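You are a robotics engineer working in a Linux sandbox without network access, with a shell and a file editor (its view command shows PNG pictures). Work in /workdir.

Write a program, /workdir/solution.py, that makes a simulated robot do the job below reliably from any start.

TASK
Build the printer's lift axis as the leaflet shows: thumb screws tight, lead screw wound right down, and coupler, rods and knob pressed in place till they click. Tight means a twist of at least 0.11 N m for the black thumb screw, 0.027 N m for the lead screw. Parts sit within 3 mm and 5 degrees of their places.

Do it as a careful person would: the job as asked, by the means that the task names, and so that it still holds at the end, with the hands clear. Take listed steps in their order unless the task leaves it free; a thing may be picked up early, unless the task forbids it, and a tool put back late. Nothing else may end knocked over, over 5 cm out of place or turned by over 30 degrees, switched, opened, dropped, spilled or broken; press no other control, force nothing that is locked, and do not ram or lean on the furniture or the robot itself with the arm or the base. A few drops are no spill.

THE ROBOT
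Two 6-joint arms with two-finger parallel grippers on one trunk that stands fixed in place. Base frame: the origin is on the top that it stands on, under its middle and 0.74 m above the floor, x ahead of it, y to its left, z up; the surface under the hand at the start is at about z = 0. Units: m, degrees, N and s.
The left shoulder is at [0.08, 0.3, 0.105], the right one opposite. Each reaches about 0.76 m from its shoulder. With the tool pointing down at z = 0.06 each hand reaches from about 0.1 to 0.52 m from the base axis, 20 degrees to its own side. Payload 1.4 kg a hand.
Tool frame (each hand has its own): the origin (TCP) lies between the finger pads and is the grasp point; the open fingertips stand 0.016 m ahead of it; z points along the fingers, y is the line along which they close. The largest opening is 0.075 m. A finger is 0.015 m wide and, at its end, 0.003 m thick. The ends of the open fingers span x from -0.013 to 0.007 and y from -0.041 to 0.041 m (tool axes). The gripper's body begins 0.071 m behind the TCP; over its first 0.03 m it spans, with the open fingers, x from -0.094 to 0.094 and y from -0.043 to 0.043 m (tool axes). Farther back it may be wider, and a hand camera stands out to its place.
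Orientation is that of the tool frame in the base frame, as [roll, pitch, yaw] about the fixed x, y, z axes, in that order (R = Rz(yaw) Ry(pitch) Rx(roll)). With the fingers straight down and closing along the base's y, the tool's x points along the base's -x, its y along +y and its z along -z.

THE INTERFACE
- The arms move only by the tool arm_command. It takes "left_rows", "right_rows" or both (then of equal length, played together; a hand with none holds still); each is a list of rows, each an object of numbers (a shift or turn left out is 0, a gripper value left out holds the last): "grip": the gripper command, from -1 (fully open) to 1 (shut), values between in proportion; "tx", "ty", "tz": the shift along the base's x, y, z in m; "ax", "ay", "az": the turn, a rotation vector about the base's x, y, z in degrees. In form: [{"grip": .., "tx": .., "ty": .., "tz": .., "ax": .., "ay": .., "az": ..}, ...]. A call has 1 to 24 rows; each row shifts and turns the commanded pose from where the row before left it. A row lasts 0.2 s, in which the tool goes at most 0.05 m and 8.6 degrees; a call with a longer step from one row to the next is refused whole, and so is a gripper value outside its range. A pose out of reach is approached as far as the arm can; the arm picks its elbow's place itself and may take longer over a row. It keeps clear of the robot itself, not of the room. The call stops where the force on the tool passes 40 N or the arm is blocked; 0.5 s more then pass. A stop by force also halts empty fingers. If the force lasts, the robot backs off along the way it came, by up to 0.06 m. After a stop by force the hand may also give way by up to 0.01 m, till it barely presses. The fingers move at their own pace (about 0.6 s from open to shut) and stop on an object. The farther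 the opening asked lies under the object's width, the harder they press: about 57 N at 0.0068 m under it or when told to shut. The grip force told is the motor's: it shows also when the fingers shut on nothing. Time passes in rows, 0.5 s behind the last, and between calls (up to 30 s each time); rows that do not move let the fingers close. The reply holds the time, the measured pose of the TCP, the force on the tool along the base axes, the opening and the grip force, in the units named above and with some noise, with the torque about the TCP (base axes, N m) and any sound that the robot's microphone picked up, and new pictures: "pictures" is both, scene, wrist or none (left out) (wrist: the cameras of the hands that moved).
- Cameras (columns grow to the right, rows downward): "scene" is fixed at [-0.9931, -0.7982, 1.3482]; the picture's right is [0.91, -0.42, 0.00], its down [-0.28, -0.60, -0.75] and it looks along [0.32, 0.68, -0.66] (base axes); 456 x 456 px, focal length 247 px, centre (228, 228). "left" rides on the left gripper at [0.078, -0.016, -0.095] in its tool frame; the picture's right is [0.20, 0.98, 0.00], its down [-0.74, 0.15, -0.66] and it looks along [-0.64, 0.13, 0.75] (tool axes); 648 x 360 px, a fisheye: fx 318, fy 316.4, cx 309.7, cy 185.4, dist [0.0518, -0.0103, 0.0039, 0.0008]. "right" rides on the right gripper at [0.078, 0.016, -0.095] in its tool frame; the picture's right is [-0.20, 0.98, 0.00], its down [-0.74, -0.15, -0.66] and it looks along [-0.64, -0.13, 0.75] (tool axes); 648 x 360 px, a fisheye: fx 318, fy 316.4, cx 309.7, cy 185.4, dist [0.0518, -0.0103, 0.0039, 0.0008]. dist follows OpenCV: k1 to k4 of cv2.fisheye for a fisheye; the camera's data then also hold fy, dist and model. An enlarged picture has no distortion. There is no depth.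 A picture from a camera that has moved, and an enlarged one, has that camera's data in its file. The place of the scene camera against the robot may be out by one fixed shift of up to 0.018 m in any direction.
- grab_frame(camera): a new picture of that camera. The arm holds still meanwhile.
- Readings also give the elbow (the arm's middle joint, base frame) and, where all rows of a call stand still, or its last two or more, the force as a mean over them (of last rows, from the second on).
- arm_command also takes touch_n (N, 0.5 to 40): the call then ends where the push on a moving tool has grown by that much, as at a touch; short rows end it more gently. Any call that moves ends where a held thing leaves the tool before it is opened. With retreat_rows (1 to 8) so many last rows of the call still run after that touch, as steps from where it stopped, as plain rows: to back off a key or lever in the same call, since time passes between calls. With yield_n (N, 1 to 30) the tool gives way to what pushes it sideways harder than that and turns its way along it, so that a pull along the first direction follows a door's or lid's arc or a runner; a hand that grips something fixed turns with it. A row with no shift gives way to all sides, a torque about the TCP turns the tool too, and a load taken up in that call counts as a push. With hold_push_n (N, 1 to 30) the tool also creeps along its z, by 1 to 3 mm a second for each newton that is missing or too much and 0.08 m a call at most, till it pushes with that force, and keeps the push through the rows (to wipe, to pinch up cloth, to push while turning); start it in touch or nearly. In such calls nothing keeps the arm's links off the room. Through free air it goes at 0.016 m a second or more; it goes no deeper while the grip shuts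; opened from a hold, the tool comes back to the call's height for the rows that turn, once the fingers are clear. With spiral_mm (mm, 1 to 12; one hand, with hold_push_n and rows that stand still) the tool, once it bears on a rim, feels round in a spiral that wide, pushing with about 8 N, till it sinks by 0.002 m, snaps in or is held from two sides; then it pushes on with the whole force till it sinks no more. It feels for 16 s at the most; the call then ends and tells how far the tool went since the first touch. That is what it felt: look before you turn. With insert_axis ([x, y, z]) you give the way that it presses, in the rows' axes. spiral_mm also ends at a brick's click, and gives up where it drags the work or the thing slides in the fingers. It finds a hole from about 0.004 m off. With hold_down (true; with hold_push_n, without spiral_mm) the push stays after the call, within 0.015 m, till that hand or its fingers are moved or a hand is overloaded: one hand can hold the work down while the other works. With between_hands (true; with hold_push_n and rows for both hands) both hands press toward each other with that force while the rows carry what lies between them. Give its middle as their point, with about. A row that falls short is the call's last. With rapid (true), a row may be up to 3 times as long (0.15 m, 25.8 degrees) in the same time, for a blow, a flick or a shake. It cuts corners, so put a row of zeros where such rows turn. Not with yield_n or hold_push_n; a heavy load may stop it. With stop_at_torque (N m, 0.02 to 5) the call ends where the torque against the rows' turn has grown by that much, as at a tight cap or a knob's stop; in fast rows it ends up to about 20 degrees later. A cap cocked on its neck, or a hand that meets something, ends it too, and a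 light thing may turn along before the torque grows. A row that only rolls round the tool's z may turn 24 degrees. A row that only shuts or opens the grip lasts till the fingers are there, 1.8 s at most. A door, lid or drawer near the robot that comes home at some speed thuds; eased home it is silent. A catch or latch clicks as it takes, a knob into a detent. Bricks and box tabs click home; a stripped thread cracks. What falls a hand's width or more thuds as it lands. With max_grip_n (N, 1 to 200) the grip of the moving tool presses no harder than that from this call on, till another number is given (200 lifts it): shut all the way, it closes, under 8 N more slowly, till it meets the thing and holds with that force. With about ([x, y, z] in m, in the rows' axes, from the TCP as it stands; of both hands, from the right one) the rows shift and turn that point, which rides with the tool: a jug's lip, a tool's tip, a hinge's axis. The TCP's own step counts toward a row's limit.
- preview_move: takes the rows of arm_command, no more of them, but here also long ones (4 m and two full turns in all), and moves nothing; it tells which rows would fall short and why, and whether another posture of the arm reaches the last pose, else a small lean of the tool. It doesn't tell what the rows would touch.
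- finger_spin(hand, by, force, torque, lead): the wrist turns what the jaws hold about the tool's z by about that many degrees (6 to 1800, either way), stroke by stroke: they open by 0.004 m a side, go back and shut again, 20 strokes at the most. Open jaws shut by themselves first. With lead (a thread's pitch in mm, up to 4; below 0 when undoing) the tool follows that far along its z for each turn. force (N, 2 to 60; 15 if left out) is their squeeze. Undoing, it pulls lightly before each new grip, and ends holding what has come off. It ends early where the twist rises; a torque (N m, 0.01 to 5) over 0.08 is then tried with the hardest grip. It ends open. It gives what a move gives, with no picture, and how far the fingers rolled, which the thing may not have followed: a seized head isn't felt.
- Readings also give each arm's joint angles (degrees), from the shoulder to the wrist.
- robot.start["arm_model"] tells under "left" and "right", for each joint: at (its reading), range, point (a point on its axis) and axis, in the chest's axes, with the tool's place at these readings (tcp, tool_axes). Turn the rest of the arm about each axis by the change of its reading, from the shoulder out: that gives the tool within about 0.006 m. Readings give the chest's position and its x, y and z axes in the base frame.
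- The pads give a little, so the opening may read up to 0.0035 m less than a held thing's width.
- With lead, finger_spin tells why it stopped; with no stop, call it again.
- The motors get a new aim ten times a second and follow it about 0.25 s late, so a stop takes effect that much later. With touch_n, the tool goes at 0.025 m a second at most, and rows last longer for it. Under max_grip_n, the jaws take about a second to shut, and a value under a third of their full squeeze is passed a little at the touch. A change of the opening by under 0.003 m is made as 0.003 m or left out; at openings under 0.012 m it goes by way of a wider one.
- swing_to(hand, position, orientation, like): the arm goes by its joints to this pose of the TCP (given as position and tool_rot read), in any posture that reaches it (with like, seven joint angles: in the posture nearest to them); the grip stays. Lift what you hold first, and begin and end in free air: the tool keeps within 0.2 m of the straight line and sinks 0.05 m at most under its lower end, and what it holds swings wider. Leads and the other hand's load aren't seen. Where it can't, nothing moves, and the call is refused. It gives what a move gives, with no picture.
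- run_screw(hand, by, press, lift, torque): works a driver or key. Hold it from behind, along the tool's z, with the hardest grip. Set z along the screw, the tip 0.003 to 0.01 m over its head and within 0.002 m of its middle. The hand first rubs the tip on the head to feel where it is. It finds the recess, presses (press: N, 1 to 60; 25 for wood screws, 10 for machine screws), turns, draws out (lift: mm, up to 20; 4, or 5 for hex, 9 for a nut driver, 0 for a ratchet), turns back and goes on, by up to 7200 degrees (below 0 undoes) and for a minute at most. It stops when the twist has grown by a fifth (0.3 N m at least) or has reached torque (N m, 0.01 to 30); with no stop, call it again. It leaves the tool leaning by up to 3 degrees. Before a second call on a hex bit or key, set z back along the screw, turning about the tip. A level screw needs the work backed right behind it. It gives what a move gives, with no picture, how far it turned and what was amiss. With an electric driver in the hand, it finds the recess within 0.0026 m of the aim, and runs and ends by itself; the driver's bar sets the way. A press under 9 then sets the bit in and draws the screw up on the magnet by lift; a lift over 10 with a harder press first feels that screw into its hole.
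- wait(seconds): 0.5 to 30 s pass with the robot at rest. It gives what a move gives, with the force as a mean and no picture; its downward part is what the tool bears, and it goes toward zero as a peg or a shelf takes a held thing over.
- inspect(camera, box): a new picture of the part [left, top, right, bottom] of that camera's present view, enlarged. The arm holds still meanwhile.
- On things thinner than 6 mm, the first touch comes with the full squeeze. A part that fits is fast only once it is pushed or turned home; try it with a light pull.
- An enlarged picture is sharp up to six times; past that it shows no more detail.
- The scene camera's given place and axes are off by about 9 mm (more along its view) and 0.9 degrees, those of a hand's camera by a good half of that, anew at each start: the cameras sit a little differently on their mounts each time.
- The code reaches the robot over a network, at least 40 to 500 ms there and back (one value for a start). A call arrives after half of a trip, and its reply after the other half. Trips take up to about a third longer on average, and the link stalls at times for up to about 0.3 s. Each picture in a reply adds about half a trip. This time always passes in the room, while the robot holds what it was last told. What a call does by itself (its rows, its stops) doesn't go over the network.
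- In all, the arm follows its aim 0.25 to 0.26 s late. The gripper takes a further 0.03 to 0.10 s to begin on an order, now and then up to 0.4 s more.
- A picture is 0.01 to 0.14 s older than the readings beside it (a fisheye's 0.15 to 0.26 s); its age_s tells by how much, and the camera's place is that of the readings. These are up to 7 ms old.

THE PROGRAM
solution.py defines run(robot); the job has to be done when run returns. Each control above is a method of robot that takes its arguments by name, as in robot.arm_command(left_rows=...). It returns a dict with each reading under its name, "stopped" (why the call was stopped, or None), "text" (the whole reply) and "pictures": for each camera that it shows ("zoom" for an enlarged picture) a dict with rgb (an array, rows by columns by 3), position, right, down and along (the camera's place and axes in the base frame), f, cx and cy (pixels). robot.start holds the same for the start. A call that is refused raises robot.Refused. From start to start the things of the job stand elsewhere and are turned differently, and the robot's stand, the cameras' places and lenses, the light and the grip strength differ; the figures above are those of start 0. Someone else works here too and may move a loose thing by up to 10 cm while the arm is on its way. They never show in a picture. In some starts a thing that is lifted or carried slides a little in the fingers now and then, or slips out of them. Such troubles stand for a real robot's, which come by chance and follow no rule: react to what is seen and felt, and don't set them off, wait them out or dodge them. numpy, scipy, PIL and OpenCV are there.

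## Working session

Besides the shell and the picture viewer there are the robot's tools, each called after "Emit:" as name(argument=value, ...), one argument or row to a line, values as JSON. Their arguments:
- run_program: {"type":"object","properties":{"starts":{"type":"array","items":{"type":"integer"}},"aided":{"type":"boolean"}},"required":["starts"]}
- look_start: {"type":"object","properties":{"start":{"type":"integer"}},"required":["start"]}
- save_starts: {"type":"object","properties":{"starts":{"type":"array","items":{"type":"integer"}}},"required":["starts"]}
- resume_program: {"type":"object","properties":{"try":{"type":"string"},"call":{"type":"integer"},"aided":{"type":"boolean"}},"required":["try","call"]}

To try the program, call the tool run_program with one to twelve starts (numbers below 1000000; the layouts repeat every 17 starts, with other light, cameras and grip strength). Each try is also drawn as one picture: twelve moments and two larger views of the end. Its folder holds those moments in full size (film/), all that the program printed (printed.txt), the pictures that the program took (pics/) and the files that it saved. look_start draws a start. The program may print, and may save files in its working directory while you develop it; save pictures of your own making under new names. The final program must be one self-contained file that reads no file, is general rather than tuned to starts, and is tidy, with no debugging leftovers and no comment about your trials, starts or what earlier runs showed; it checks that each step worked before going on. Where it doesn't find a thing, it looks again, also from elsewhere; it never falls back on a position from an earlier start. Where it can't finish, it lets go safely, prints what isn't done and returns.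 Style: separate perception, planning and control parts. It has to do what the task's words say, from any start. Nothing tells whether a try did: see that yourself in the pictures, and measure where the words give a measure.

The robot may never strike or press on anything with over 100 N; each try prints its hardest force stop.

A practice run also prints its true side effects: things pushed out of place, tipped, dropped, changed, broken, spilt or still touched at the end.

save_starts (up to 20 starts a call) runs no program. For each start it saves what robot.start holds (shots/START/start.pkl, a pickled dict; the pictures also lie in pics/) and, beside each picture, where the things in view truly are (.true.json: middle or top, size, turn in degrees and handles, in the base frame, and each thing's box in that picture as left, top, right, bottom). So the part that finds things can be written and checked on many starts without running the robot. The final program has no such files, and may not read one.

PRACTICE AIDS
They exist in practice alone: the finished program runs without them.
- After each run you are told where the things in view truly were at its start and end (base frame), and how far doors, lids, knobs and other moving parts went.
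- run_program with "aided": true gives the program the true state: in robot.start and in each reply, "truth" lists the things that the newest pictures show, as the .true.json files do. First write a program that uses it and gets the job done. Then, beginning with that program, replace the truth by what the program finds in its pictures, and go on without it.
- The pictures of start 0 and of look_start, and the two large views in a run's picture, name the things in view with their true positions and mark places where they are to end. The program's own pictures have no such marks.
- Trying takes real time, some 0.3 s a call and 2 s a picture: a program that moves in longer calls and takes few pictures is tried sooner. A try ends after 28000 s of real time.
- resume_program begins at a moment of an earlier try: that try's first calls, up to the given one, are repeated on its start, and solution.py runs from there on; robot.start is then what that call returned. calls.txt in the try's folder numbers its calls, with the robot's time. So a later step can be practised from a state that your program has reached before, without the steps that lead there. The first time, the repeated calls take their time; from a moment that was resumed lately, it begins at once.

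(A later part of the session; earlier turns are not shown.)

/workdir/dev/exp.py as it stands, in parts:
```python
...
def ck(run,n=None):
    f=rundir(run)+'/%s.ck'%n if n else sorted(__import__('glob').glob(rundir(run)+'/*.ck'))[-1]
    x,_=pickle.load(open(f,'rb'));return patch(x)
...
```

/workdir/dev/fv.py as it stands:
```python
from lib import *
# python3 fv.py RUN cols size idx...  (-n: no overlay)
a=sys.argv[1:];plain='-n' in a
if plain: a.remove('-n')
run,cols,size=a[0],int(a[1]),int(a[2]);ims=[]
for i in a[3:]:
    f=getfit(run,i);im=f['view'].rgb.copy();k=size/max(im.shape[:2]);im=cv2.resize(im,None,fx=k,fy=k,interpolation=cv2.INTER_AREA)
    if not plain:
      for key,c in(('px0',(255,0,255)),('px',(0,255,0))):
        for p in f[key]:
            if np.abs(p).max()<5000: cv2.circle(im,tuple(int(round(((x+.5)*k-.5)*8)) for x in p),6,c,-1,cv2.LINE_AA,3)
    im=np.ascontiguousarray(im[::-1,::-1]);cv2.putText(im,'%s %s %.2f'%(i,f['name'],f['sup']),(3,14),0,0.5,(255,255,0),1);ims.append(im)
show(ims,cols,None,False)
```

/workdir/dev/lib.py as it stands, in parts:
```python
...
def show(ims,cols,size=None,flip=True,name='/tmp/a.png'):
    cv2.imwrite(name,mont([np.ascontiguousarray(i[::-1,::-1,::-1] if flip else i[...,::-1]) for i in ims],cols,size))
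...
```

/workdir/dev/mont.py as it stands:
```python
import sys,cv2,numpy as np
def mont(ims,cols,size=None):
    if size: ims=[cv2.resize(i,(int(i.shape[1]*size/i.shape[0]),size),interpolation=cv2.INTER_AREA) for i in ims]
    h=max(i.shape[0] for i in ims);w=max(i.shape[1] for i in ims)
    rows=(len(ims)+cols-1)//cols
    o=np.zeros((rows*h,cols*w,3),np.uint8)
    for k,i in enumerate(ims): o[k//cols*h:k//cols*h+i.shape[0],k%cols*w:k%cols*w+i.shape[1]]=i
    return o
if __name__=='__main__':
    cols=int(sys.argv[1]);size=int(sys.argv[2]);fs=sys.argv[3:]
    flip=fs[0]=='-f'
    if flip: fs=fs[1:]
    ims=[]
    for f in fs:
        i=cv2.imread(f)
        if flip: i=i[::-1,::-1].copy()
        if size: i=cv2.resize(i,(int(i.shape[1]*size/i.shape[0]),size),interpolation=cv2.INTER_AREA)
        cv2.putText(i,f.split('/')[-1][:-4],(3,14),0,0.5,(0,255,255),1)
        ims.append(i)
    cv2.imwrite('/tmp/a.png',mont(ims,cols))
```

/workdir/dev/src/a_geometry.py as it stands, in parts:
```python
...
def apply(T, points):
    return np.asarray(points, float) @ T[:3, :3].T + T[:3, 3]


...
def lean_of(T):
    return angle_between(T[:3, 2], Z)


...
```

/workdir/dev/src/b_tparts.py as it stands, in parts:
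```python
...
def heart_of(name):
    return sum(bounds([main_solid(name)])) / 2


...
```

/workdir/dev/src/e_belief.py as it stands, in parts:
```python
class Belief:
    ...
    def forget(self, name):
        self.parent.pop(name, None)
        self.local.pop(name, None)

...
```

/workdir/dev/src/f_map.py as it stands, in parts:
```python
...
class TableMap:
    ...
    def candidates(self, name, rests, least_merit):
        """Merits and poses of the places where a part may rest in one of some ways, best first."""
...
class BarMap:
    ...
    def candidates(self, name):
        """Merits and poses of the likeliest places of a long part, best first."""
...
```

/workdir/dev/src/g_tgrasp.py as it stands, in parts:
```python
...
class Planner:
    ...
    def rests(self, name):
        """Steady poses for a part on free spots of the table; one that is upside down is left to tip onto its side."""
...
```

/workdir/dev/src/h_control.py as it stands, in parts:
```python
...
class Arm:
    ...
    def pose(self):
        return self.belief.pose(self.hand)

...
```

```bash
cd /workdir/dev; awk -F'[][ ]' '$2>=236 && $2<340' ../runs/076_start146/log.txt | cut -c1-190 | head -90
```

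```text
[237 474] SETTLE [[0.9, 0.1, 2.7], [-0.7, 0.1, -1.1], [0.5, -0.3, -1.4], [-0.2, 0.6, -1.8], [-0.8, 0.7, 0.0], [0.7, -1.6, 1.3], [-0.6, 2.5, -1.4], [1.2, -1.4, 0.8], [-0.6, 0.7, 0.8], [0.7, -
[238 476] enter name=strap attempt=0 push=0.0 past=2.0251 F=[0.4 0.  3.2]
[239 478] stage lag=1.7057 lat=[0.2 0.2] F=[-0.4  0.9 -0.5]
[240 480] lowered name=strap height=0.9594 floor=0.0 F=[ 0.7 -0.1  1.3] lat=[ 0.5 -1. ]
[243 483] fit#62 left strap sup 0.98 n 198 surprise 0.8  [ 0.3  0.1  0.8  0.5  0.4 -0. ]
[244 483] fit#63 right strap sup 0.74 n 235 surprise 1.7  [-0.1 -0.1 -1.   0.5 -0.1 -0. ]
[244 483] check name=strap seen=True off=[-0.1448  0.0818 -0.1084] angle=0.9872
[244 483] STEP fit the screw 1 cpu 86 rss 475 foot [0.245, -0.085] -101 | motor [0, 0, 0]/0 | strap [0, 0, 0]/0
[244 483] move name=screw 1 hand=left cost=1.3182 tilt=20.0 pinch=[0.    0.    0.027] relay=False
[248 492] fit#64 left screw 1 sup 0.72 n 69 surprise 3.1  [-1.7 -3.6 -1.8 -1.6 -0.8 -2.1]
[250 495] fit#65 left screw 1 sup 0.80 n 92 surprise 3.0  [-2.  -1.6  0.3  0.1  0.1  0.1]
[253 501] gripped name=screw 1 w=0.0184 miss=[0.4 0.3 0.4]
[255 504] MISHAP Missing the screw 1 is not where it was ['fit', 'fetch', 'take', 'grasp', 'close_on']
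[260 512] identify name=screw 1 merits=[(0.66, 47, -140), (0.65, 42, -119), (0.63, 43, 134), (0.58, 47, 154)]
[260 512] fit#66 left screw 1 sup 0.91 n 95 surprise 1.5  [ 1.3 -0.4  1.8  0.9 -3.8  0. ]
[262 517] fit#67 left screw 1 sup 0.90 n 94 surprise 0.9  [ 0.   0.1  1.4  1.4 -0.9 -0.7]
[264 522] fit#68 left screw 1 sup 0.90 n 94 surprise 0.9  [-0.   0.3  1.   1.7 -0.7 -1.3]
[264 522] roll name=screw 1 way=[[-0.5749  0.0176  0.    ]] took=[4.1]
[264 522] move name=screw 1 hand=left cost=1.3505 tilt=20.0 pinch=[0.    0.    0.027] relay=False
[266 525] fit#69 left screw 1 sup 0.70 n 69 surprise 2.2  [-1.1 -1.6 -1.8 -0.4 -0.9 -1.1]
[268 528] fit#70 left screw 1 sup 0.61 n 93 surprise 3.1 BAD [-2.1  0.7  0.8  1.6 -0.4  1.4]
[269 528] hunt name=screw 1 merit=0.6889 change=[-1.8 -3.3  1.5 -0.4 -0.3 -0.3]
[269 528] fit#71 left screw 1 sup 0.77 n 92 surprise 1.0  [-0.1  1.4  0.3  2.4 -0.3  2.5]
[272 536] gripped name=screw 1 w=0.0185 miss=[-0.1  0.3 -0.5]
[274 539] MISHAP Missing the screw 1 is not where it was ['fit', 'fetch', 'take', 'grasp', 'close_on']
[278 543] identify name=screw 1 merits=[(0.63, 56, -168), (0.62, 75, -174), (0.62, 56, -167), (0.6, 55, -68)]
[278 543] fit#72 left screw 1 sup 0.84 n 108 surprise 0.4  [ 0.6 -0.  -0.4  0.3 -1.   0. ]
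[280 558] fit#73 left screw 1 sup 0.82 n 108 surprise 0.3  [ 0.2 -0.5  0.  -1.2 -0.4  0.6]
[282 562] fit#74 left screw 1 sup 0.83 n 106 surprise 0.2  [ 0.1 -0.2 -0.1 -0.5 -0.2  0.3]
[282 562] roll name=screw 1 way=[[0.0899 0.0482 0.    ]] took=[4.4]
[282 562] move name=screw 1 hand=left cost=2.277 tilt=20.0 pinch=[0.    0.    0.027] relay=False
[284 566] fit#75 left screw 1 sup 0.60 n 69 surprise 1.9 BAD [-1.7 -0.1  0.6 -0.8 -0.3 -0.2]
[285 566] hunt name=screw 1 merit=0.655 change=[-1.2 -5.4  4.  -6.2 -1.4 -3.1]
[285 566] fit#76 left screw 1 sup 0.50 n 94 surprise 2.5 BAD [ 4.1 -0.3 -3.3 -4.8 -1.2 -1.3]
[285 566] hunt name=screw 1 merit=0.561 change=[-1.9 -2.3  2.9  1.3 -0.   0.8]
[285 566] fit#77 left screw 1 sup 0.48 n 69 surprise 2.2 BAD [ 4.3 -0.7 -4.7 -1.4 -0.8 -0.1]
[285 566] hunt name=screw 1 merit=0.5453 change=[-2.1 -1.9  3.5  2.2  0.1  1.4]
[285 566] fit#78 left screw 1 sup 0.37 n 69 surprise 1.9 BAD [ 3.7  0.8 -4.   1.1 -0.3  1.2]
[286 566] hunt name=screw 1 merit=0.5708 change=[ -8.8  -8.3  13.  -12.7  -0.9  -8.3]
[286 566] fit#79 left screw 1 sup 0.67 n 95 surprise 0.7  [ 0.3 -1.  -0.2 -2.4 -0.7 -0.4]
[288 571] fit#80 left screw 1 sup 0.67 n 69 surprise 2.9  [-1.6  2.6  0.1  1.  -0.7  2. ]
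[290 573] fit#81 left screw 1 sup 0.68 n 93 surprise 2.6  [-1.7  0.5  2.1  0.5 -0.2  0.8]
[296 583] gripped name=screw 1 w=0.0 miss=[0.7 1.5 0.3]
[298 586] MISHAP Missing the screw 1 is not where it was ['fit', 'fetch', 'take', 'grasp', 'close_on']
[303 593] identify name=screw 1 merits=[(0.59, 60, -170), (0.58, 60, -132), (0.58, 58, -171), (0.57, 58, 171)]
[303 593] fit#82 left screw 1 sup 0.74 n 106 surprise 0.9  [ 1.1  0.7 -1.7 -0.1 -2.   0. ]
[305 598] fit#83 left screw 1 sup 0.74 n 106 surprise 0.4  [ 0.2  0.2 -0.9 -0.8 -0.3  0.5]
[307 603] fit#84 left screw 1 sup 0.73 n 108 surprise 0.3  [ 0.3  0.3 -0.3 -0.4 -0.1  0.3]
[307 603] roll name=screw 1 way=[[ 0.2143 -0.3495  0.    ]] took=[4.2]
[307 603] move name=screw 1 hand=left cost=3.2273 tilt=26.0 pinch=[0.0009 0.     0.0288] relay=False
[309 607] fit#85 left screw 1 sup 0.54 n 59 surprise 1.7 BAD [ 0.8  3.4  1.5  2.2 -0.4  1.2]
[310 607] hunt name=screw 1 merit=0.6891 change=[ 2.1  0.2 -5.5 -6.2 -0.4 -3.1]
[310 607] fit#86 left screw 1 sup 0.77 n 93 surprise 1.4  [ 0.2  0.3 -3.  -0.5 -0.4  0.7]
[312 611] fit#87 left screw 1 sup 0.62 n 68 surprise 2.9 BAD [ 0.2 -4.2 -0.4 -3.2 -0.2 -1.5]
[313 611] hunt name=screw 1 merit=0.6125 change=[ 0.3 -3.8 -2.1 -0.1 -0.1  0.2]
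[313 611] fit#88 left screw 1 sup 0.75 n 64 surprise 0.9  [ 0.1 -0.1 -2.  -0.3 -0.1 -0.1]
[315 614] fit#89 left screw 1 sup 0.58 n 72 surprise 1.4 BAD [-0.7  0.7  2.5  0.   0.3 -0.2]
[316 614] hunt name=screw 1 merit=0.5953 change=[-0.8  0.6  4.2 -0.4 -0.1  0.1]
[316 614] fit#90 left screw 1 sup 0.61 n 69 surprise 1.2 BAD [-0.3  0.5  2.8  1.2  0.1  0.6]
[316 614] hunt name=screw 1 merit=0.5912 change=[-1.   1.6  4.8  1.5 -0.1  0.9]
[316 614] fit#91 left screw 1 sup 0.62 n 68 surprise 1.2 BAD [-0.2 -0.4  2.7 -0.7 -0.  -0.4]
[316 614] hunt name=screw 1 merit=0.5323 change=[-1.   1.9  4.6  2.1  0.1  2.1]
[316 614] fit#92 left screw 1 sup 0.65 n 68 surprise 1.1 BAD [-0.4 -0.2  2.9 -0.3 -0.  -0.1]
[317 618] MISHAP Missing the screw 1 is not where it was ['fit', 'fetch', 'take', 'grasp']
[321 624] identify name=screw 1 merits=[(0.63, 54, -123), (0.62, 52, -131), (0.61, 55, -114), (0.58, 55, -152)]
[321 624] fit#93 left screw 1 sup 0.83 n 106 surprise 0.2  [ 0.2 -0.1  0.3  0.1 -0.6  0. ]
[323 630] fit#94 left screw 1 sup 0.84 n 106 surprise 0.4  [ 0.1 -0.4  0.4 -0.4 -0.3  0.5]
[325 634] fit#95 left screw 1 sup 0.84 n 106 surprise 0.2  [-0.  -0.1  0.2 -0.1 -0.2  0.2]
[325 634] roll name=screw 1 way=[[-0.0683 -0.018   0.    ]] took=[4.2]
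[325 634] move name=screw 1 hand=left cost=2.6663 tilt=38.0 pinch=[0.    0.    0.027] relay=False
[327 638] fit#96 left screw 1 sup 0.77 n 93 surprise 2.7  [-0.5 -2.5  0.6 -5.6  1.8 -2.7]
[329 641] fit#97 left screw 1 sup 0.81 n 71 surprise 1.4  [ 0.5 -1.2  0.3 -1.8  0.2 -1.1]
[333 647] gripped name=screw 1 w=0.0188 miss=[-0.4 -0.1  0.1]
[335 651] MISHAP Missing the screw 1 is not where it was ['fit', 'fetch', 'take', 'grasp', 'close_on']
[339 656] identify name=screw 1 merits=[(0.57, 75, -12), (0.56, 50, 154), (0.55, 75, -121), (0.55, 50, 132)]
```

```bash
cd /workdir/dev; grep -n "screw 1" ../runs/076_start146/log.txt | head -14 | cut -c1-170; python3 fv.py 076_start146 3 480 64 65 66 72 79 93
```

```text
34:[86 172] fit#24 right screw 1 sup 0.12 n 104 surprise 2.1 BAD [-0.1 -0.4  1.   1.2 -0.2  0. ]
36:[89 179] identify name=screw 1 merits=[(0.86, 90, 89), (0.86, 90, 88), (0.81, 75, 95), (0.81, 75, 94)]
37:[89 179] fit#26 right screw 1 sup 0.86 n 188 surprise 1.8  [ 1.1  8.2 -2.5  3.3 -1.7  0. ]
38:[91 182] fit#27 right screw 1 sup 0.87 n 174 surprise 0.9  [ 0.2 -1.1  0.4 -2.4 -0.8  0. ]
39:[93 187] fit#28 right screw 1 sup 0.88 n 167 surprise 0.5  [-0.1 -0.6  0.3 -1.6 -0.3  0. ]
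40:[93 187] roll name=screw 1 way=[[-0.0278  0.379   0.    ]] took=[4.4]
93:[168 357] COMPARE foot [0, -2, 1] 0/0 | carriage [-2, -1, 0] 0/0 | top block [-2, -2, 0] 0/0 | motor [0, -1, 0] 0/0 | knob [0, -2, -1] 0/0 | coupler [0, -3, 0] 88/90 |
131:[244 483] STEP fit the screw 1 cpu 86 rss 475 foot [0.245, -0.085] -101 | motor [0, 0, 0]/0 | strap [0, 0, 0]/0
132:[244 483] move name=screw 1 hand=left cost=1.3182 tilt=20.0 pinch=[0.    0.    0.027] relay=False
133:[248 492] fit#64 left screw 1 sup 0.72 n 69 surprise 3.1  [-1.7 -3.6 -1.8 -1.6 -0.8 -2.1]
134:[250 495] fit#65 left screw 1 sup 0.80 n 92 surprise 3.0  [-2.  -1.6  0.3  0.1  0.1  0.1]
135:[253 501] gripped name=screw 1 w=0.0184 miss=[0.4 0.3 0.4]
136:[255 504] MISHAP Missing the screw 1 is not where it was ['fit', 'fetch', 'take', 'grasp', 'close_on']
137:[260 512] identify name=screw 1 merits=[(0.66, 47, -140), (0.65, 42, -119), (0.63, 43, 134), (0.58, 47, 154)]
```

View /tmp/a.png

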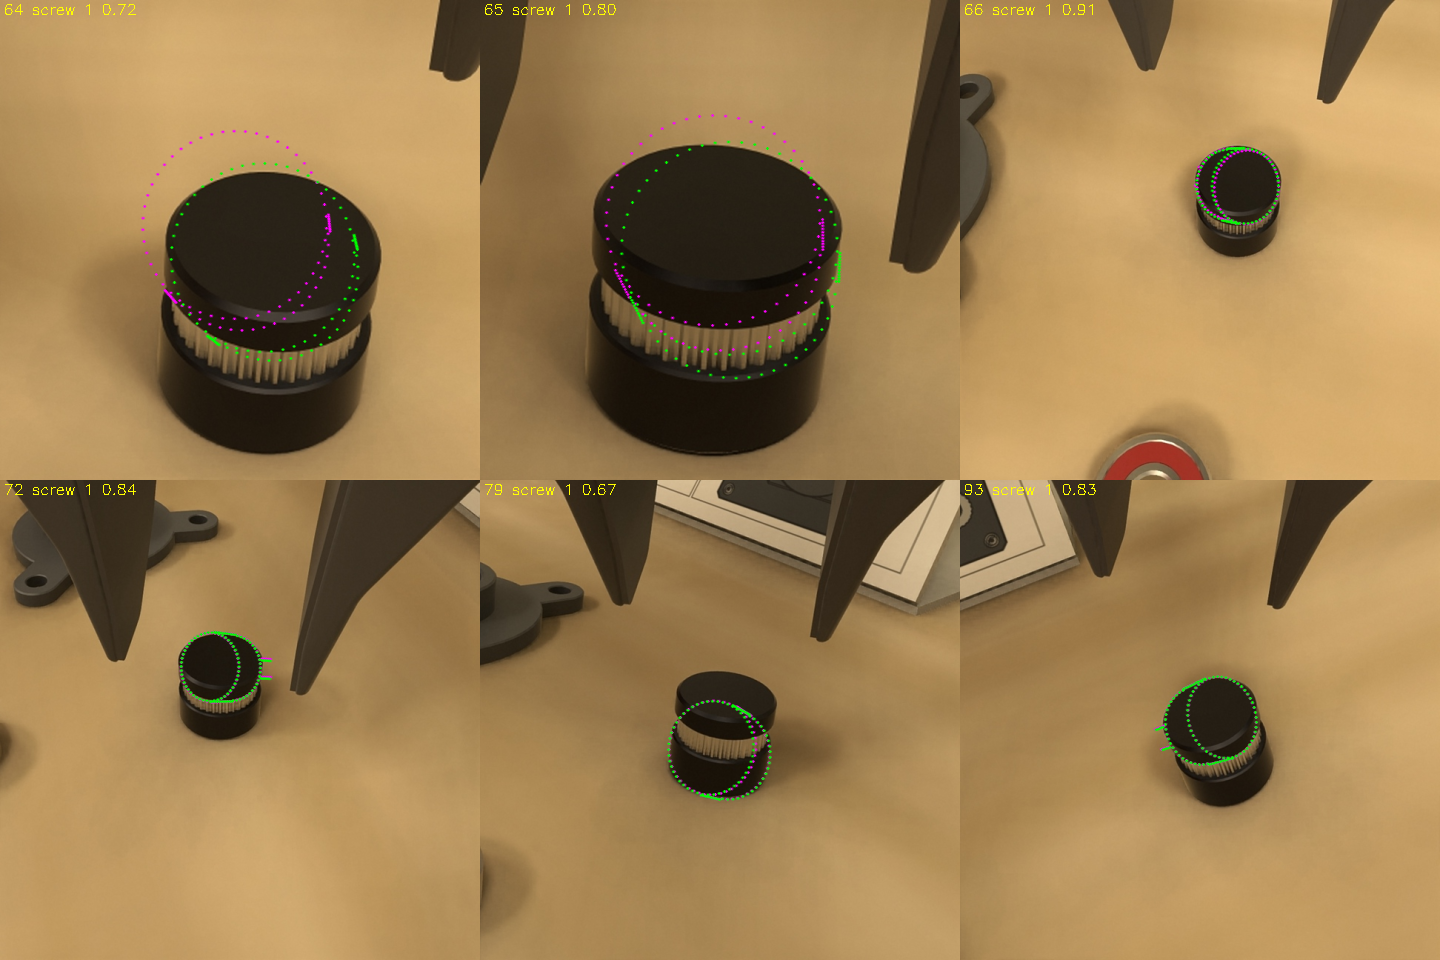

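```bash
cd /workdir/dev; awk -F'[][ ]' '$2>=86 && $2<175' ../runs/076_start146/log.txt | grep -v "way=None" | cut -c1-160 | grep -v "^\[[0-9 ]*\] fit#[0-9]* [a-z]* \(foot\|motor\|knob\|strap\|carriage\|top\|bushing\|sleeve\|coupler\)" | head -60; grep COMPARE ../runs/076_start146/log.txt | cut -c150-600
```

```text
[86 172] fit#20 right stand sup 0.82 n 430 surprise 0.9  [ 0.8 -0.1  0.2 -0.  -0.1 -0. ]
[86 172] orient merits=[[(0.55, 144), (0.73, 159)], [(0.11, 161), (0.02, 137)]]
[86 172] fit#21 right rod 1 sup 0.58 n 132 surprise 1.0  [-0.4 -0.3 -0.2  0.1 -0.2 -0. ]
[86 172] fit#22 right rod 2 sup 0.70 n 146 surprise 1.0  [ 0.3 -0.1 -0.5  0.5 -0.2 -0. ]
[86 172] fit#23 right lead screw sup 0.80 n 92 surprise 1.9  [-0.1 -0.1 -0.9 -1.8 -0.1  0. ]
[86 172] fit#24 right screw 1 sup 0.12 n 104 surprise 2.1 BAD [-0.1 -0.4  1.   1.2 -0.2  0. ]
[86 172] fit#25 right screw 2 sup 0.17 n 102 surprise 2.1 BAD [-0.2 -0.3  1.   1.  -0.8  0. ]
[89 179] identify name=screw 1 merits=[(0.86, 90, 89), (0.86, 90, 88), (0.81, 75, 95), (0.81, 75, 94)]
[89 179] fit#26 right screw 1 sup 0.86 n 188 surprise 1.8  [ 1.1  8.2 -2.5  3.3 -1.7  0. ]
[91 182] fit#27 right screw 1 sup 0.87 n 174 surprise 0.9  [ 0.2 -1.1  0.4 -2.4 -0.8  0. ]
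[93 187] fit#28 right screw 1 sup 0.88 n 167 surprise 0.5  [-0.1 -0.6  0.3 -1.6 -0.3  0. ]
[93 187] roll name=screw 1 way=[[-0.0278  0.379   0.    ]] took=[4.4]
[95 190] identify name=screw 2 merits=[(0.41, 90, 135), (0.39, 90, 132), (0.38, 90, 132), (0.35, 90, 79)]
[98 201] identify name=screw 2 merits=[(0.31, 90, 162), (0.3, 90, 161), (0.29, 90, 162), (0.29, 90, 73)]
[102 218] identify name=screw 2 merits=[(0.66, 44, -161), (0.65, 46, -176), (0.59, 49, -171), (0.56, 75, -168)]
[102 218] fit#29 left screw 2 sup 0.92 n 95 surprise 1.3  [ 0.6 -0.9  2.3 -0.8 -2.7  0. ]
[104 225] fit#30 left screw 2 sup 0.91 n 95 surprise 0.8  [-0.2  0.1  1.5  0.8 -0.7 -0.8]
[106 230] fit#31 left screw 2 sup 0.92 n 94 surprise 0.6  [-0.2 -0.1  1.1  0.6 -0.5 -0.7]
[106 230] roll name=screw 2 way=[[-0.3197  0.4586  0.    ]] took=[4.3]
[106 230] STEP catch what rolls from the stand cpu 66 rss 415 foot [0.245, -0.085] -101 | 
[106 230] STEP find the loose parts cpu 66 rss 415 foot [0.245, -0.085] -101 | 
[108 234] identify name=strap merits=[(0.0, 0, 150), (0.0, 0, 120), (0.0, 0, 90), (0.0, 0, 60)]
[112 242] identify name=strap merits=[(0.0, 0, 151), (0.0, 0, 120), (0.0, 0, 90), (0.0, 0, 60)]
[117 252] identify name=strap merits=[(0.17, 0, -7), (0.15, 0, 158), (0.11, 0, 28), (0.09, 0, 3)]
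[120 258] identify name=strap merits=[(0.14, 0, 25), (0.13, 0, 56), (0.12, 0, -5), (0.11, 0, 90)]
[123 262] identify name=strap merits=[(0.19, 0, 39), (0.16, 0, 124), (0.14, 0, 87), (0.13, 0, 143)]
[125 262] identify name=strap merits=[(0.13, 0, 156), (0.12, 0, 54), (0.11, 0, 20), (0.1, 0, 116)]
[129 273] identify name=strap merits=[(0.11, 0, 63), (0.11, 0, 19), (0.1, 0, 107), (0.09, 0, 166)]
[133 280] identify name=knob merits=[(0.9, 0, 0), (0.76, 180, 180), (0.46, 90, -122), (0.45, 90, -87)]
[135 284] identify name=coupler merits=[(0.82, 90, 149), (0.82, 90, -31), (0.78, 90, 152), (0.78, 90, 150)]
[139 292] roll name=coupler way=[[0.0127 0.0344 0.    ]] took=[4.1]
[142 297] bore narrow=0.39027005 wide=0.025821634
[144 302] identify name=bushing 2 merits=[(0.9, 0, 0), (0.59, 90, -111), (0.58, 90, -111), (0.46, 78, -112)]
[146 306] identify name=bushing 1 merits=[(0.89, 0, 0), (0.48, 90, -92), (0.47, 90, -91), (0.46, 90, -100)]
[151 322] identify name=sleeve 1 merits=[(0.89, 0, 0), (0.24, 90, 53), (0.24, 90, 53), (0.24, 90, -127)]
[153 327] identify name=motor merits=[(0.63, 0, 9), (0.63, 0, 9), (0.21, 0, 62)]
[156 333] identify name=top block merits=[(0.75, 0, 2), (0.24, 0, 6), (0.17, 0, 167), (0.15, 0, 111)]
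[160 344] identify name=sleeve 2 merits=[(0.83, 0, 0), (0.25, 90, 163), (0.25, 90, -17), (0.23, 90, -62)]
[163 350] identify name=carriage merits=[(0.82, 0, -1), (0.81, 0, 179), (0.1, 0, 34), (0.09, 0, 149)]
[166 357] identify name=strap merits=[(0.0, 0, 150), (0.0, 0, 120), (0.0, 0, 90), (0.0, 0, 61)]
[168 357] identify name=strap merits=[(0.92, 0, 8), (0.92, 0, 8), (0.91, 0, -172), (0.12, 0, 36)]
[168 357] STEP catch what rolls cpu 83 rss 475 foot [0.245, -0.085] -101 | 
[168 357] COMPARE foot [0, -2, 1] 0/0 | carriage [-2, -1, 0] 0/0 | top block [-2, -2, 0] 0/0 | motor [0, -1, 0] 0/0 | knob [0, -2, -1] 0/0 | coupler [0, -3, 0] 
[168 357] STEP turn the foot into reach cpu 83 rss 475 foot [0.245, -0.085] -101 | 
[171 369] site site=False move=False
[171 369] STEP fit the motor cpu 84 rss 475 foot [0.245, -0.085] -101 | 
[171 369] move name=motor hand=right cost=0.6027 tilt=0.0 pinch=[0.   0.   0.03] relay=False
[0, -3, 0] 88/90 | bushing 1 [0, -2, 0] 0/0 | bushing 2 [-1, -2, 0] 0/0 | sleeve 1 [0, -3, 0] 0/0 | sleeve 2 [-1, 0, 0] 0/0 | rod 1 [1, -2, 0] 0/0 | rod 2 [1, -2, 0] 0/0 | lead screw [-2, -2, -1] 1/0 | screw 1 [-2, -1, -1] 87/90 | screw 2 [-103, 669, 3] 41/90 | strap [2, -3, 0] 0/0 ABSENT []
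```

```bash
cd /workdir/dev; ls ../runs/076_start146/pics | grep -E "^0?(8[7-9]|9[0-9]|10[0-2])_.*png" | tr '\n' ' '; grep -n "'screw'" -A3 src/b_tparts.py | head -20; sed -n '/^class Fit/,$p' src/d_edges.py; python3 - <<'EOF'
from lib import *
import glob
fs=[f for f in sorted(glob.glob('/workdir/runs/076_start146/pics/*.png')) if 89<=int(f.split('/')[-1].split('_')[0])<=99]
print([f.split('/')[-1] for f in fs])
show([cv2.imread(f)[...,::-1].copy() for f in fs][:8],4,400)
EOF
```

```text
090_zoom.png 095_zoom.png 098_zoom.png 100_zoom.png 20:    'screw': [Solid(disc(4.8), 0, 16, 'steel'), Solid(disc(9.8), 16, 21, 'dark'), Solid(disc(16.4), 21, 32, 'dark')],
21-    'coupler': [Solid(disc(19), 0, 25, 'blue', bevel=0.8, holes=[disc(8.8)], under=[disc(5.6)])],
22-    'rod': [Solid(disc(10), 0, 159, 'steel', bevel=0.1), Solid(disc(10.05), 159, 167.8, 'dark', bevel=0.1),
23-            Solid(disc(9.95), 167.8, 168.8, 'steel', bevel=0.1), Solid(disc(7.6), 168.8, 170, 'steel', bevel=0.1)],
--
106:    return (0.4 if kind_of(name) in ('screw', 'knob') else 0.2) * MM
107-
108-
109-def top_of(name):
class Fit:
    """A part's pose in the camera, the information on its twist, and the share of edges found."""

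    def __init__(self, pose, information, support, samples):
        self.pose, self.information, self.support, self.samples = pose, information, support, samples

    def merit(self):
        return self.support * self.samples / (self.samples + 15)


def fit_edges(view, outline_at, guess, covariance, roughness=0.2 * MM):
    """Moves a model from its guessed pose until its edges lie on those of the picture."""
    T, rng, covariance = guess, np.random.default_rng(0), np.pad(covariance, (0, 1))
    covariance[6, 6] = (0.6 * roughness) ** 2
    prior = np.linalg.inv(covariance)
    failed = Fit(guess, np.zeros((6, 6)), 0.0, 0)
    reach = None
    for _ in range(6):
        outline = outline_at(T)
        pixels, normals, J, usable = edge_motion(view, outline, T)
        if usable.sum() < 12:
            return failed
        outline, pixels, normals, J = outline.select(usable), pixels[usable], normals[usable], J[usable]
        scale = view.focal[0] / norm(apply(T, outline.points.mean(0)))
        fine = max(0.6, roughness * scale)
        first = reach is None
        if first:
            reach = float(np.clip(2.5 * np.sqrt(((J @ covariance) * J).sum(1)).mean(), 5 * fine, 150))
        last = not first and reach <= 5 * fine
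        places, score, pitch = edge_scores(view, outline, pixels, normals, reach)
        offset = np.r_[to_twist(inverse(guess) @ T), 0.0]
        blur = max(fine, reach / 10)
        starts = [np.zeros(7)]
        if first:
            starts += best_twists(score, pitch, outline.weight, J, covariance, blur, rng)
        results = [settle(places, score, outline.weight, J, prior, offset, d,
                          (2 * blur, blur, blur, max(fine, blur / 2)), fine) for d in starts]
        d, _, information, support = max(results, key=lambda r: r[1])
        T = T @ from_twist(d)
        if last:
            break
        reach = max(5 * fine, reach / 3)
    information -= np.outer(information[6], information[6]) / (information[6, 6] + prior[6, 6])
    return Fit(T, information[:6, :6], support, len(J))


def best_twists(score, pitch, weight, J, covariance, blur, rng):
    """The most promising of many random twists."""
    width = 2 * int(1.2 * blur / pitch) + 1
    field = cv2.blur(cv2.dilate(score.astype(np.float32), np.ones((1, width))), (width, 1))
    field[:, [0, -1]] = 0
    rows = np.arange(len(J))[::max(1, len(J) // 150)]
    draws = rng.standard_normal((3000, 7))
    twists = draws @ np.linalg.cholesky(covariance).T
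    columns = np.clip(np.rint(twists @ J[rows].T / pitch).astype(int) + score.shape[1] // 2, 0, score.shape[1] - 1)
    merit = field[rows, columns] @ weight[rows] / weight[rows].sum() - 0.002 * (draws ** 2).sum(1)
    return list(twists[np.argsort(-merit)[:8]])


def settle(places, score, weight, J, prior, offset, d, widths, fine):
    """Alternates between choosing an edge for each sample and solving for the twist."""
    rows = np.arange(len(J))
    share = min(1.0, 14 / weight.sum())
    for width in (*widths, widths[-1]):
        pull = score * np.exp(-0.5 * ((places - (J @ d)[:, None]) / width) ** 2)
        best = pull.argmax(1)
        strength = pull[rows, best]
        w = weight * strength / (strength + 0.15) * share / (0.6 * fine) ** 2
        information = J.T @ (J * w[:, None])
        d = np.linalg.solve(information + prior, J.T @ (w * places[rows, best]) - prior @ offset)
    merit = strength @ weight / weight.sum() - 0.002 * (d + offset) @ prior @ (d + offset)
    hit = (score * (np.abs(places - (J @ d)[:, None]) < 2 * fine)).max(1) > 0.12
    return d, merit, information, float(hit @ weight / weight.sum())
['090_zoom.png', '095_zoom.png', '098_zoom.png']
```

View /tmp/a.png

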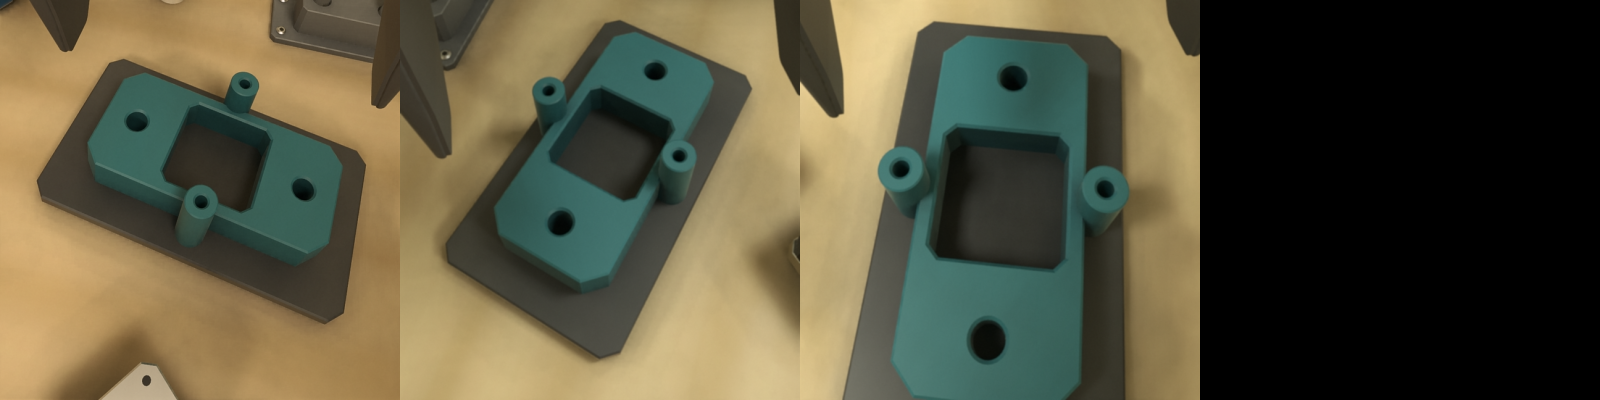

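```bash
cd /workdir/dev; ls ../runs/076_start146/*.ck | head -4; cat src/f_map.py | sed -n 1,150p; python3 - <<'EOF'
from exp import *
x=ck('076_start146','0106');f=x.finder;b=x.belief
b.forget('screw 2')
for m,p in f.table.candidates('screw 2',f.rests('screw 2'),0.1): print(round(m,2),apply(p,heart_of('screw')).round(3),round(lean_of(p)))
print([apply(p,heart_of('screw')).round(3).tolist() for p in f.candidates(f.table,'screw 2')])
print(f.table_ends, b.pose('screw 1')[:3,3])
EOF
```

```text
../runs/076_start146/0000.ck
../runs/076_start146/0106.ck
../runs/076_start146/0168.ck
../runs/076_start146/0171.ck


def shades(view):
    """For each pixel of a wide picture, how much it looks like the table's wood and like each material."""
    tones = view.tones(view.smooth)
    red, blue, light = np.moveaxis(tones, -1, 0)
    woody = step(0.085 - np.abs(red), 0.02) * step(0.1 - np.abs(blue), 0.025) * step(0.13 - blue + red, 0.025)
    light = light - np.percentile(light[woody >= min(0.5, woody.max())], 65)
    found = {colour: likeness(colour, tones) for colour in ('teal', 'blue', 'gold')}
    warm, redder = likeness('red', tones), step(blue + 0.2, 0.08)
    plain = np.clip(1 - warm - sum(found.values()), 0, 1)
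    dark, neutral = step(-0.75 - light, 0.15), step(blue - red - 0.12, 0.03)
    return {**found, 'red': warm * redder, 'orange': warm * (1 - redder), 'wood': woody * step(light + 0.95, 0.12),
            'dark': plain * dark, 'white': plain * neutral * step(light + 0.45, 0.1), 'grey': plain * np.maximum(neutral, dark)}


class TableMap:
    """What several wide pictures agree on, over a grid on the table."""

    CELL = 0.0025

    def __init__(self, belief, shots, known):
        low, high = (-0.04, -0.62), (0.68, 0.62)
        self.shots, self.views, self.levels = shots, [], {}
        self.grid = np.stack(np.meshgrid(*(np.arange(a, b, self.CELL) for a, b in zip(low, high)), indexing='ij'), -1)
        for shot in shots:
            to_camera = inverse(belief.camera_then(shot.hand, *shot.readings[shot.hand][:2])[0])
            maps = shades(shot.view)
            seen = self.open_pixels(belief, shot, to_camera, known)
            self.views.append((shot.view, to_camera, np.stack([255 * seen * m for m in (1, *maps.values())], -1).astype(np.uint8)))
        self.colours = list(maps)

    @staticmethod
    def open_pixels(belief, shot, to_camera, known):
        """The pixels of a shot that neither the robot nor a known part covers."""
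        view, seen = shot.view, np.ones(shot.view.rgb.shape[:2], np.uint8)

        def cover(points):
            if (points[:, 2] > 0.01).all():
                ways = (points[:, None] + np.linspace(0, 1, 4)[:, None, None, None] * (points - points[:, None])).reshape(-1, 3)
                cv2.fillConvexPoly(seen, cv2.convexHull(np.rint(view.project(ways)).astype(np.int32)), 0)

        for hand in HANDS:
            frames = to_camera @ belief.camera_then(hand, *shot.readings[hand][:2])[1]
            for side, first in itertools.product((-1, 1), range(len(FINGER_SECTIONS) - 1)):
                cover(apply(frames[6], finger_corners(shot.readings[hand][2], side, FINGER_SECTIONS[first:first + 2])))
            centres, radii = arm_balls(frames, hand_balls(hand))
            first = len(hand_balls(hand)) * (hand == shot.hand)
            for centre, radius in zip(centres[first:], radii[first:]):
                cover(centre + 1.25 * radius * BALL_POINTS)
        for name in known:
            for solid in shape_of(name):
                rim = solid.outline[::max(1, len(solid.outline) // 9)]
                cover(apply(to_camera @ belief.pose(name), [(*p, z) for p in rim for z in (solid.z0, solid.z1)]))
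        return cv2.erode(seen, np.ones((5, 5), np.uint8)).astype(np.float32)

    def votes(self, points):
        """For points in the room: in how many pictures each is seen, and in how many it has each colour."""
        total = 0.0
        for view, to_camera, layers in self.views:
            local = apply(to_camera, points)
            pixels = np.rint(view.project(local)).astype(int)
            usable = view.holds(pixels, 1) & (local[..., 2] > 0.04)
            weight = usable * np.clip((0.75 - np.linalg.norm(local, axis=-1)) / 0.25, 0, 1)
            pixels *= usable[..., None]
            total = total + (weight / 255)[..., None].astype(np.float32) * layers[pixels[..., 1], pixels[..., 0]]
        return total[..., 0], dict(zip(self.colours, np.moveaxis(total[..., 1:], -1, 0)))

    def level(self, height):
        height = round(height / 0.004) * 0.004
        if height not in self.levels:
            self.levels[height] = self.votes(np.dstack([self.grid, np.full(self.grid.shape[:2], height)]))
        return self.levels[height]

    def candidates(self, name, rests, least_merit):
        """Merits and poses of the places where a part may rest in one of some ways, best first."""
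        main, best = main_solid(name), np.zeros(self.grid.shape[:2], np.float32)
        broad = [solid for solid in shape_of(name) if np.ptp(solid.outline[:, 0]) > 0.8 * np.ptp(main.outline[:, 0])]
        poses, choice = [], np.zeros(best.shape, int)
        for rest in rests:
            low, high = np.sort(apply(rest, np.outer([broad[0].z0, broad[-1].z1], Z))[:, 2])
            top = apply(rest, corners_of([main]))[:, 2].max() if symmetry_of(name) else 0.0 if is_lying(rest) else high
            height = max(top - 0.005, high - 0.005, (low + high) / 2)
            seen, votes = self.level(height)
            own = sum(votes[colour] for colour in LOOKS.get(kind_of(name), [main.colour])) / (seen + 0.3)
            bare = np.minimum(1, (votes['wood'] + 0.2) / (0.4 * seen + 0.2))
            for yaw in yaws_of(name, rest, 7.5 if symmetry_of(name) else 22.5):
                inside, ring = self.stencil(name, turn(Z, yaw) @ rest, height)
                merit = cv2.filter2D(own, -1, inside - 0.7 * ring) + 0.6 * (cv2.filter2D(bare, -1, ring) - 1)
                choice[merit > best], best = len(poses), np.maximum(best, merit)
                poses.append(turn(Z, yaw) @ rest)
        peaks = np.argwhere((best > least_merit) & (best == cv2.dilate(best, np.ones((11, 11)))))
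        found = [(float(best[i, j]), shift(*self.grid[i, j]) @ poses[choice[i, j]]) for i, j in peaks]
        return sorted(found, key=lambda candidate: -candidate[0])

    def stencil(self, name, pose, height):
        """Weights for the cells within a part's main body, and for a ring round the part."""
        cells = int((reach_of(name) + 0.01) / self.CELL)
        span = self.CELL * np.arange(-cells, cells + 1)
        points = np.array(list(itertools.product(span, span, [height])))
        blocks = blocks_of(name, pose)
        inside = np.min([block.distance(points) for block in blocks], 0) < -0.001
        gap = np.min([block.distance(np.c_[points[:, :2], np.full(len(points), block.pose[2, 3])]) for block in blocks], 0)
        return [(mask / mask.sum()).reshape(len(span), -1).astype(np.float32) for mask in (inside, (gap > 0.003) & (gap < 0.009))]

    def ends(self):
        """Where the table ends to the right and to the left."""
        seen, votes = self.level(0.004)
        wood = (votes['wood'] > 0.3 * seen)[np.abs(self.grid[:, 0, 0] - 0.22) < 0.12]
        return self.grid[0, wood.mean(0) > 0.3, 1][[0, -1]]

    def heights(self):
        """How high things may stand on each cell: till a picture shows wood through the room above it; and how high they are hollow."""
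        seen, votes = self.level(0.004)
        wood, (first, last) = votes['wood'] > 0.3 * seen, self.ends()
        within = (first + 0.025 < self.grid[..., 1]) & (self.grid[..., 1] < last - 0.025)
        standing = ((seen > 0.9) | (self.grid[..., 0] > 0.56)) & ~wood & within
        standing = cv2.morphologyEx(standing.astype(np.uint8), cv2.MORPH_OPEN, np.ones((3, 3))) > 0
        heights = 0.012 * standing
        for height in np.arange(0.012, 0.28, 0.01):
            count, colours = self.votes(np.c_[self.grid[standing], np.full(standing.sum(), height)])
            blind = (count < 0.5) & (self.grid[standing][:, 0] < 0.35)
            standing[standing] = (colours['wood'] < np.maximum(0.7, 0.2 * count)) & ~blind
            heights[standing] = height + 0.01
        limits, hollows = self.leaflet_slopes(heights > 0)
        return np.minimum(cv2.morphologyEx(heights, cv2.MORPH_CLOSE, np.ones((5, 5))), limits), hollows

    def leaflet_slopes(self, covered):
        """The greatest height on each cell that the leaflets have, which lean back from their front edges,
        and the height up to which they are hollow at their open sides."""
        seen, votes = self.level(0.004)
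        limits, hollows = np.full(covered.shape, np.inf), np.zeros(covered.shape)
        paper = cv2.morphologyEx(covered.astype(np.uint8), cv2.MORPH_OPEN, np.ones((31, 31)))
        count, labels = cv2.connectedComponents(paper)
        for label in range(1, count):
            sheet = labels == label
            if votes['white'][sheet].sum() > 0.4 * seen[sheet].sum():
                sheet = covered & (cv2.dilate(sheet.astype(np.uint8), np.ones((9, 41))) > 0)
                fronts = np.where(sheet, self.grid[..., 0], 9.0).min(0)
                behind = self.grid[..., 0] - cv2.erode(fronts, np.ones((21, 1)))[:, 0]
                limits[sheet] = np.maximum(0.02, 0.03 + 2.4 * behind)[sheet]
                sides = sheet & (cv2.erode(cv2.dilate(sheet.astype(np.uint8), np.ones((1, 11))), np.ones((1, 81))) == 0)
                hollows[sides] = 1.96 * behind[sides] - 0.03
        return limits, hollows


LOOKS = {'motor': ['grey'], 'stand': ['grey'], 'carriage': ['orange', 'red', 'gold'], 'strap': ['orange', 'red']}
BALL_POINTS = unit([p for p in itertools.product((-1, 0, 1), repeat=3) if sum(map(abs, p)) in (1, 3)])


0.89 [0.333 0.372 0.009] 75
0.86 [ 0.38  -0.365  0.009] 75
0.6 [ 0.088 -0.258  0.009] 75
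0.55 [0.09  0.34  0.009] 75
0.54 [0.038 0.032 0.009] 75
0.5 [0.088 0.262 0.009] 75
0.41 [0.09  0.375 0.009] 75
0.4 [ 0.09  -0.335  0.009] 75
0.39 [0.285 0.567 0.009] 75
0.38 [ 0.153 -0.068  0.009] 75
0.37 [0.295 0.427 0.009] 75
0.36 [0.07  0.355 0.009] 75
0.36 [0.268 0.37  0.009] 75
0.35 [ 0.433 -0.29   0.009] 75
0.33 [0.01  0.02  0.009] 75
0.32 [0.308 0.487 0.009] 75
0.29 [ 0.368 -0.493  0.009] 75
0.28 [ 0.373 -0.13   0.009] 75
0.26 [0.21  0.482 0.009] 75
0.26 [ 0.315 -0.493  0.009] 75
0.25 [ 0.275 -0.488  0.009] 75
0.25 [ 0.01  -0.003  0.008] 90
0.24 [ 0.368 -0.528  0.009] 75
0.23 [-0.012  0.005  0.009] 75
0.23 [0.35  0.45  0.009] 75
0.23 [ 0.013 -0.215  0.009] 75
0.22 [0.675 0.32  0.009] 75
0.22 [0.32  0.462 0.009] 75
0.22 [ 0.005 -0.033  0.009] 75
0.21 [ 0.03  -0.038  0.009] 75
0.21 [ 0.445 -0.495  0.009] 75
0.2 [ 0.37  -0.318  0.009] 75
0.19 [ 0.345 -0.295  0.009] 75
0.19 [0.035 0.385 0.009] 75
0.19 [ 0.2   -0.495  0.009] 75
0.19 [0.218 0.602 0.009] 75
0.19 [0.085 0.52  0.009] 75
0.19 [ 0.345 -0.275  0.009] 75
0.18 [0.248 0.555 0.009] 75
0.18 [0.083 0.477 0.009] 75
0.18 [0.103 0.472 0.009] 75
0.17 [0.13  0.42  0.009] 75
0.17 [0.23  0.557 0.009] 75
0.17 [0.158 0.447 0.009] 75
0.16 [ 0.545 -0.235  0.009] 75
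0.15 [ 0.35  -0.318  0.009] 75
0.15 [ 0.17  -0.493  0.009] 75
0.15 [ 0.355 -0.595  0.009] 75
0.15 [ 0.37  -0.588  0.009] 75
0.14 [0.465 0.435 0.009] 75
0.14 [ 0.42  -0.57   0.009] 75
0.13 [ 0.5   -0.498  0.009] 75
0.13 [ 0.395 -0.493  0.009] 75
0.13 [ 0.423 -0.545  0.009] 75
0.13 [ 0.323 -0.555  0.009] 75
0.12 [0.213 0.252 0.009] 75
0.12 [0.465 0.472 0.009] 75
0.12 [ 0.308 -0.618  0.009] 75
0.11 [0.213 0.232 0.008] 90
0.11 [0.26  0.257 0.009] 75
0.11 [ 0.305 -0.588  0.009] 75
0.11 [ 0.483 -0.155  0.009] 75
0.1 [0.088 0.222 0.009] 75
0.1 [0.365 0.26  0.009] 75
[[0.433, -0.29, 0.009], [0.333, 0.372, 0.009], [0.013, -0.215, 0.009], [0.268, 0.37, 0.009], [0.295, 0.427, 0.009], [0.675, 0.32, 0.009], [0.308, 0.487, 0.009], [0.35, 0.45, 0.009], [0.285, 0.567, 0.009], [0.32, 0.462, 0.009], [0.21, 0.482, 0.009]]
[-0.4825  0.6175] [ 0.3764 -0.3924  0.0069]
```

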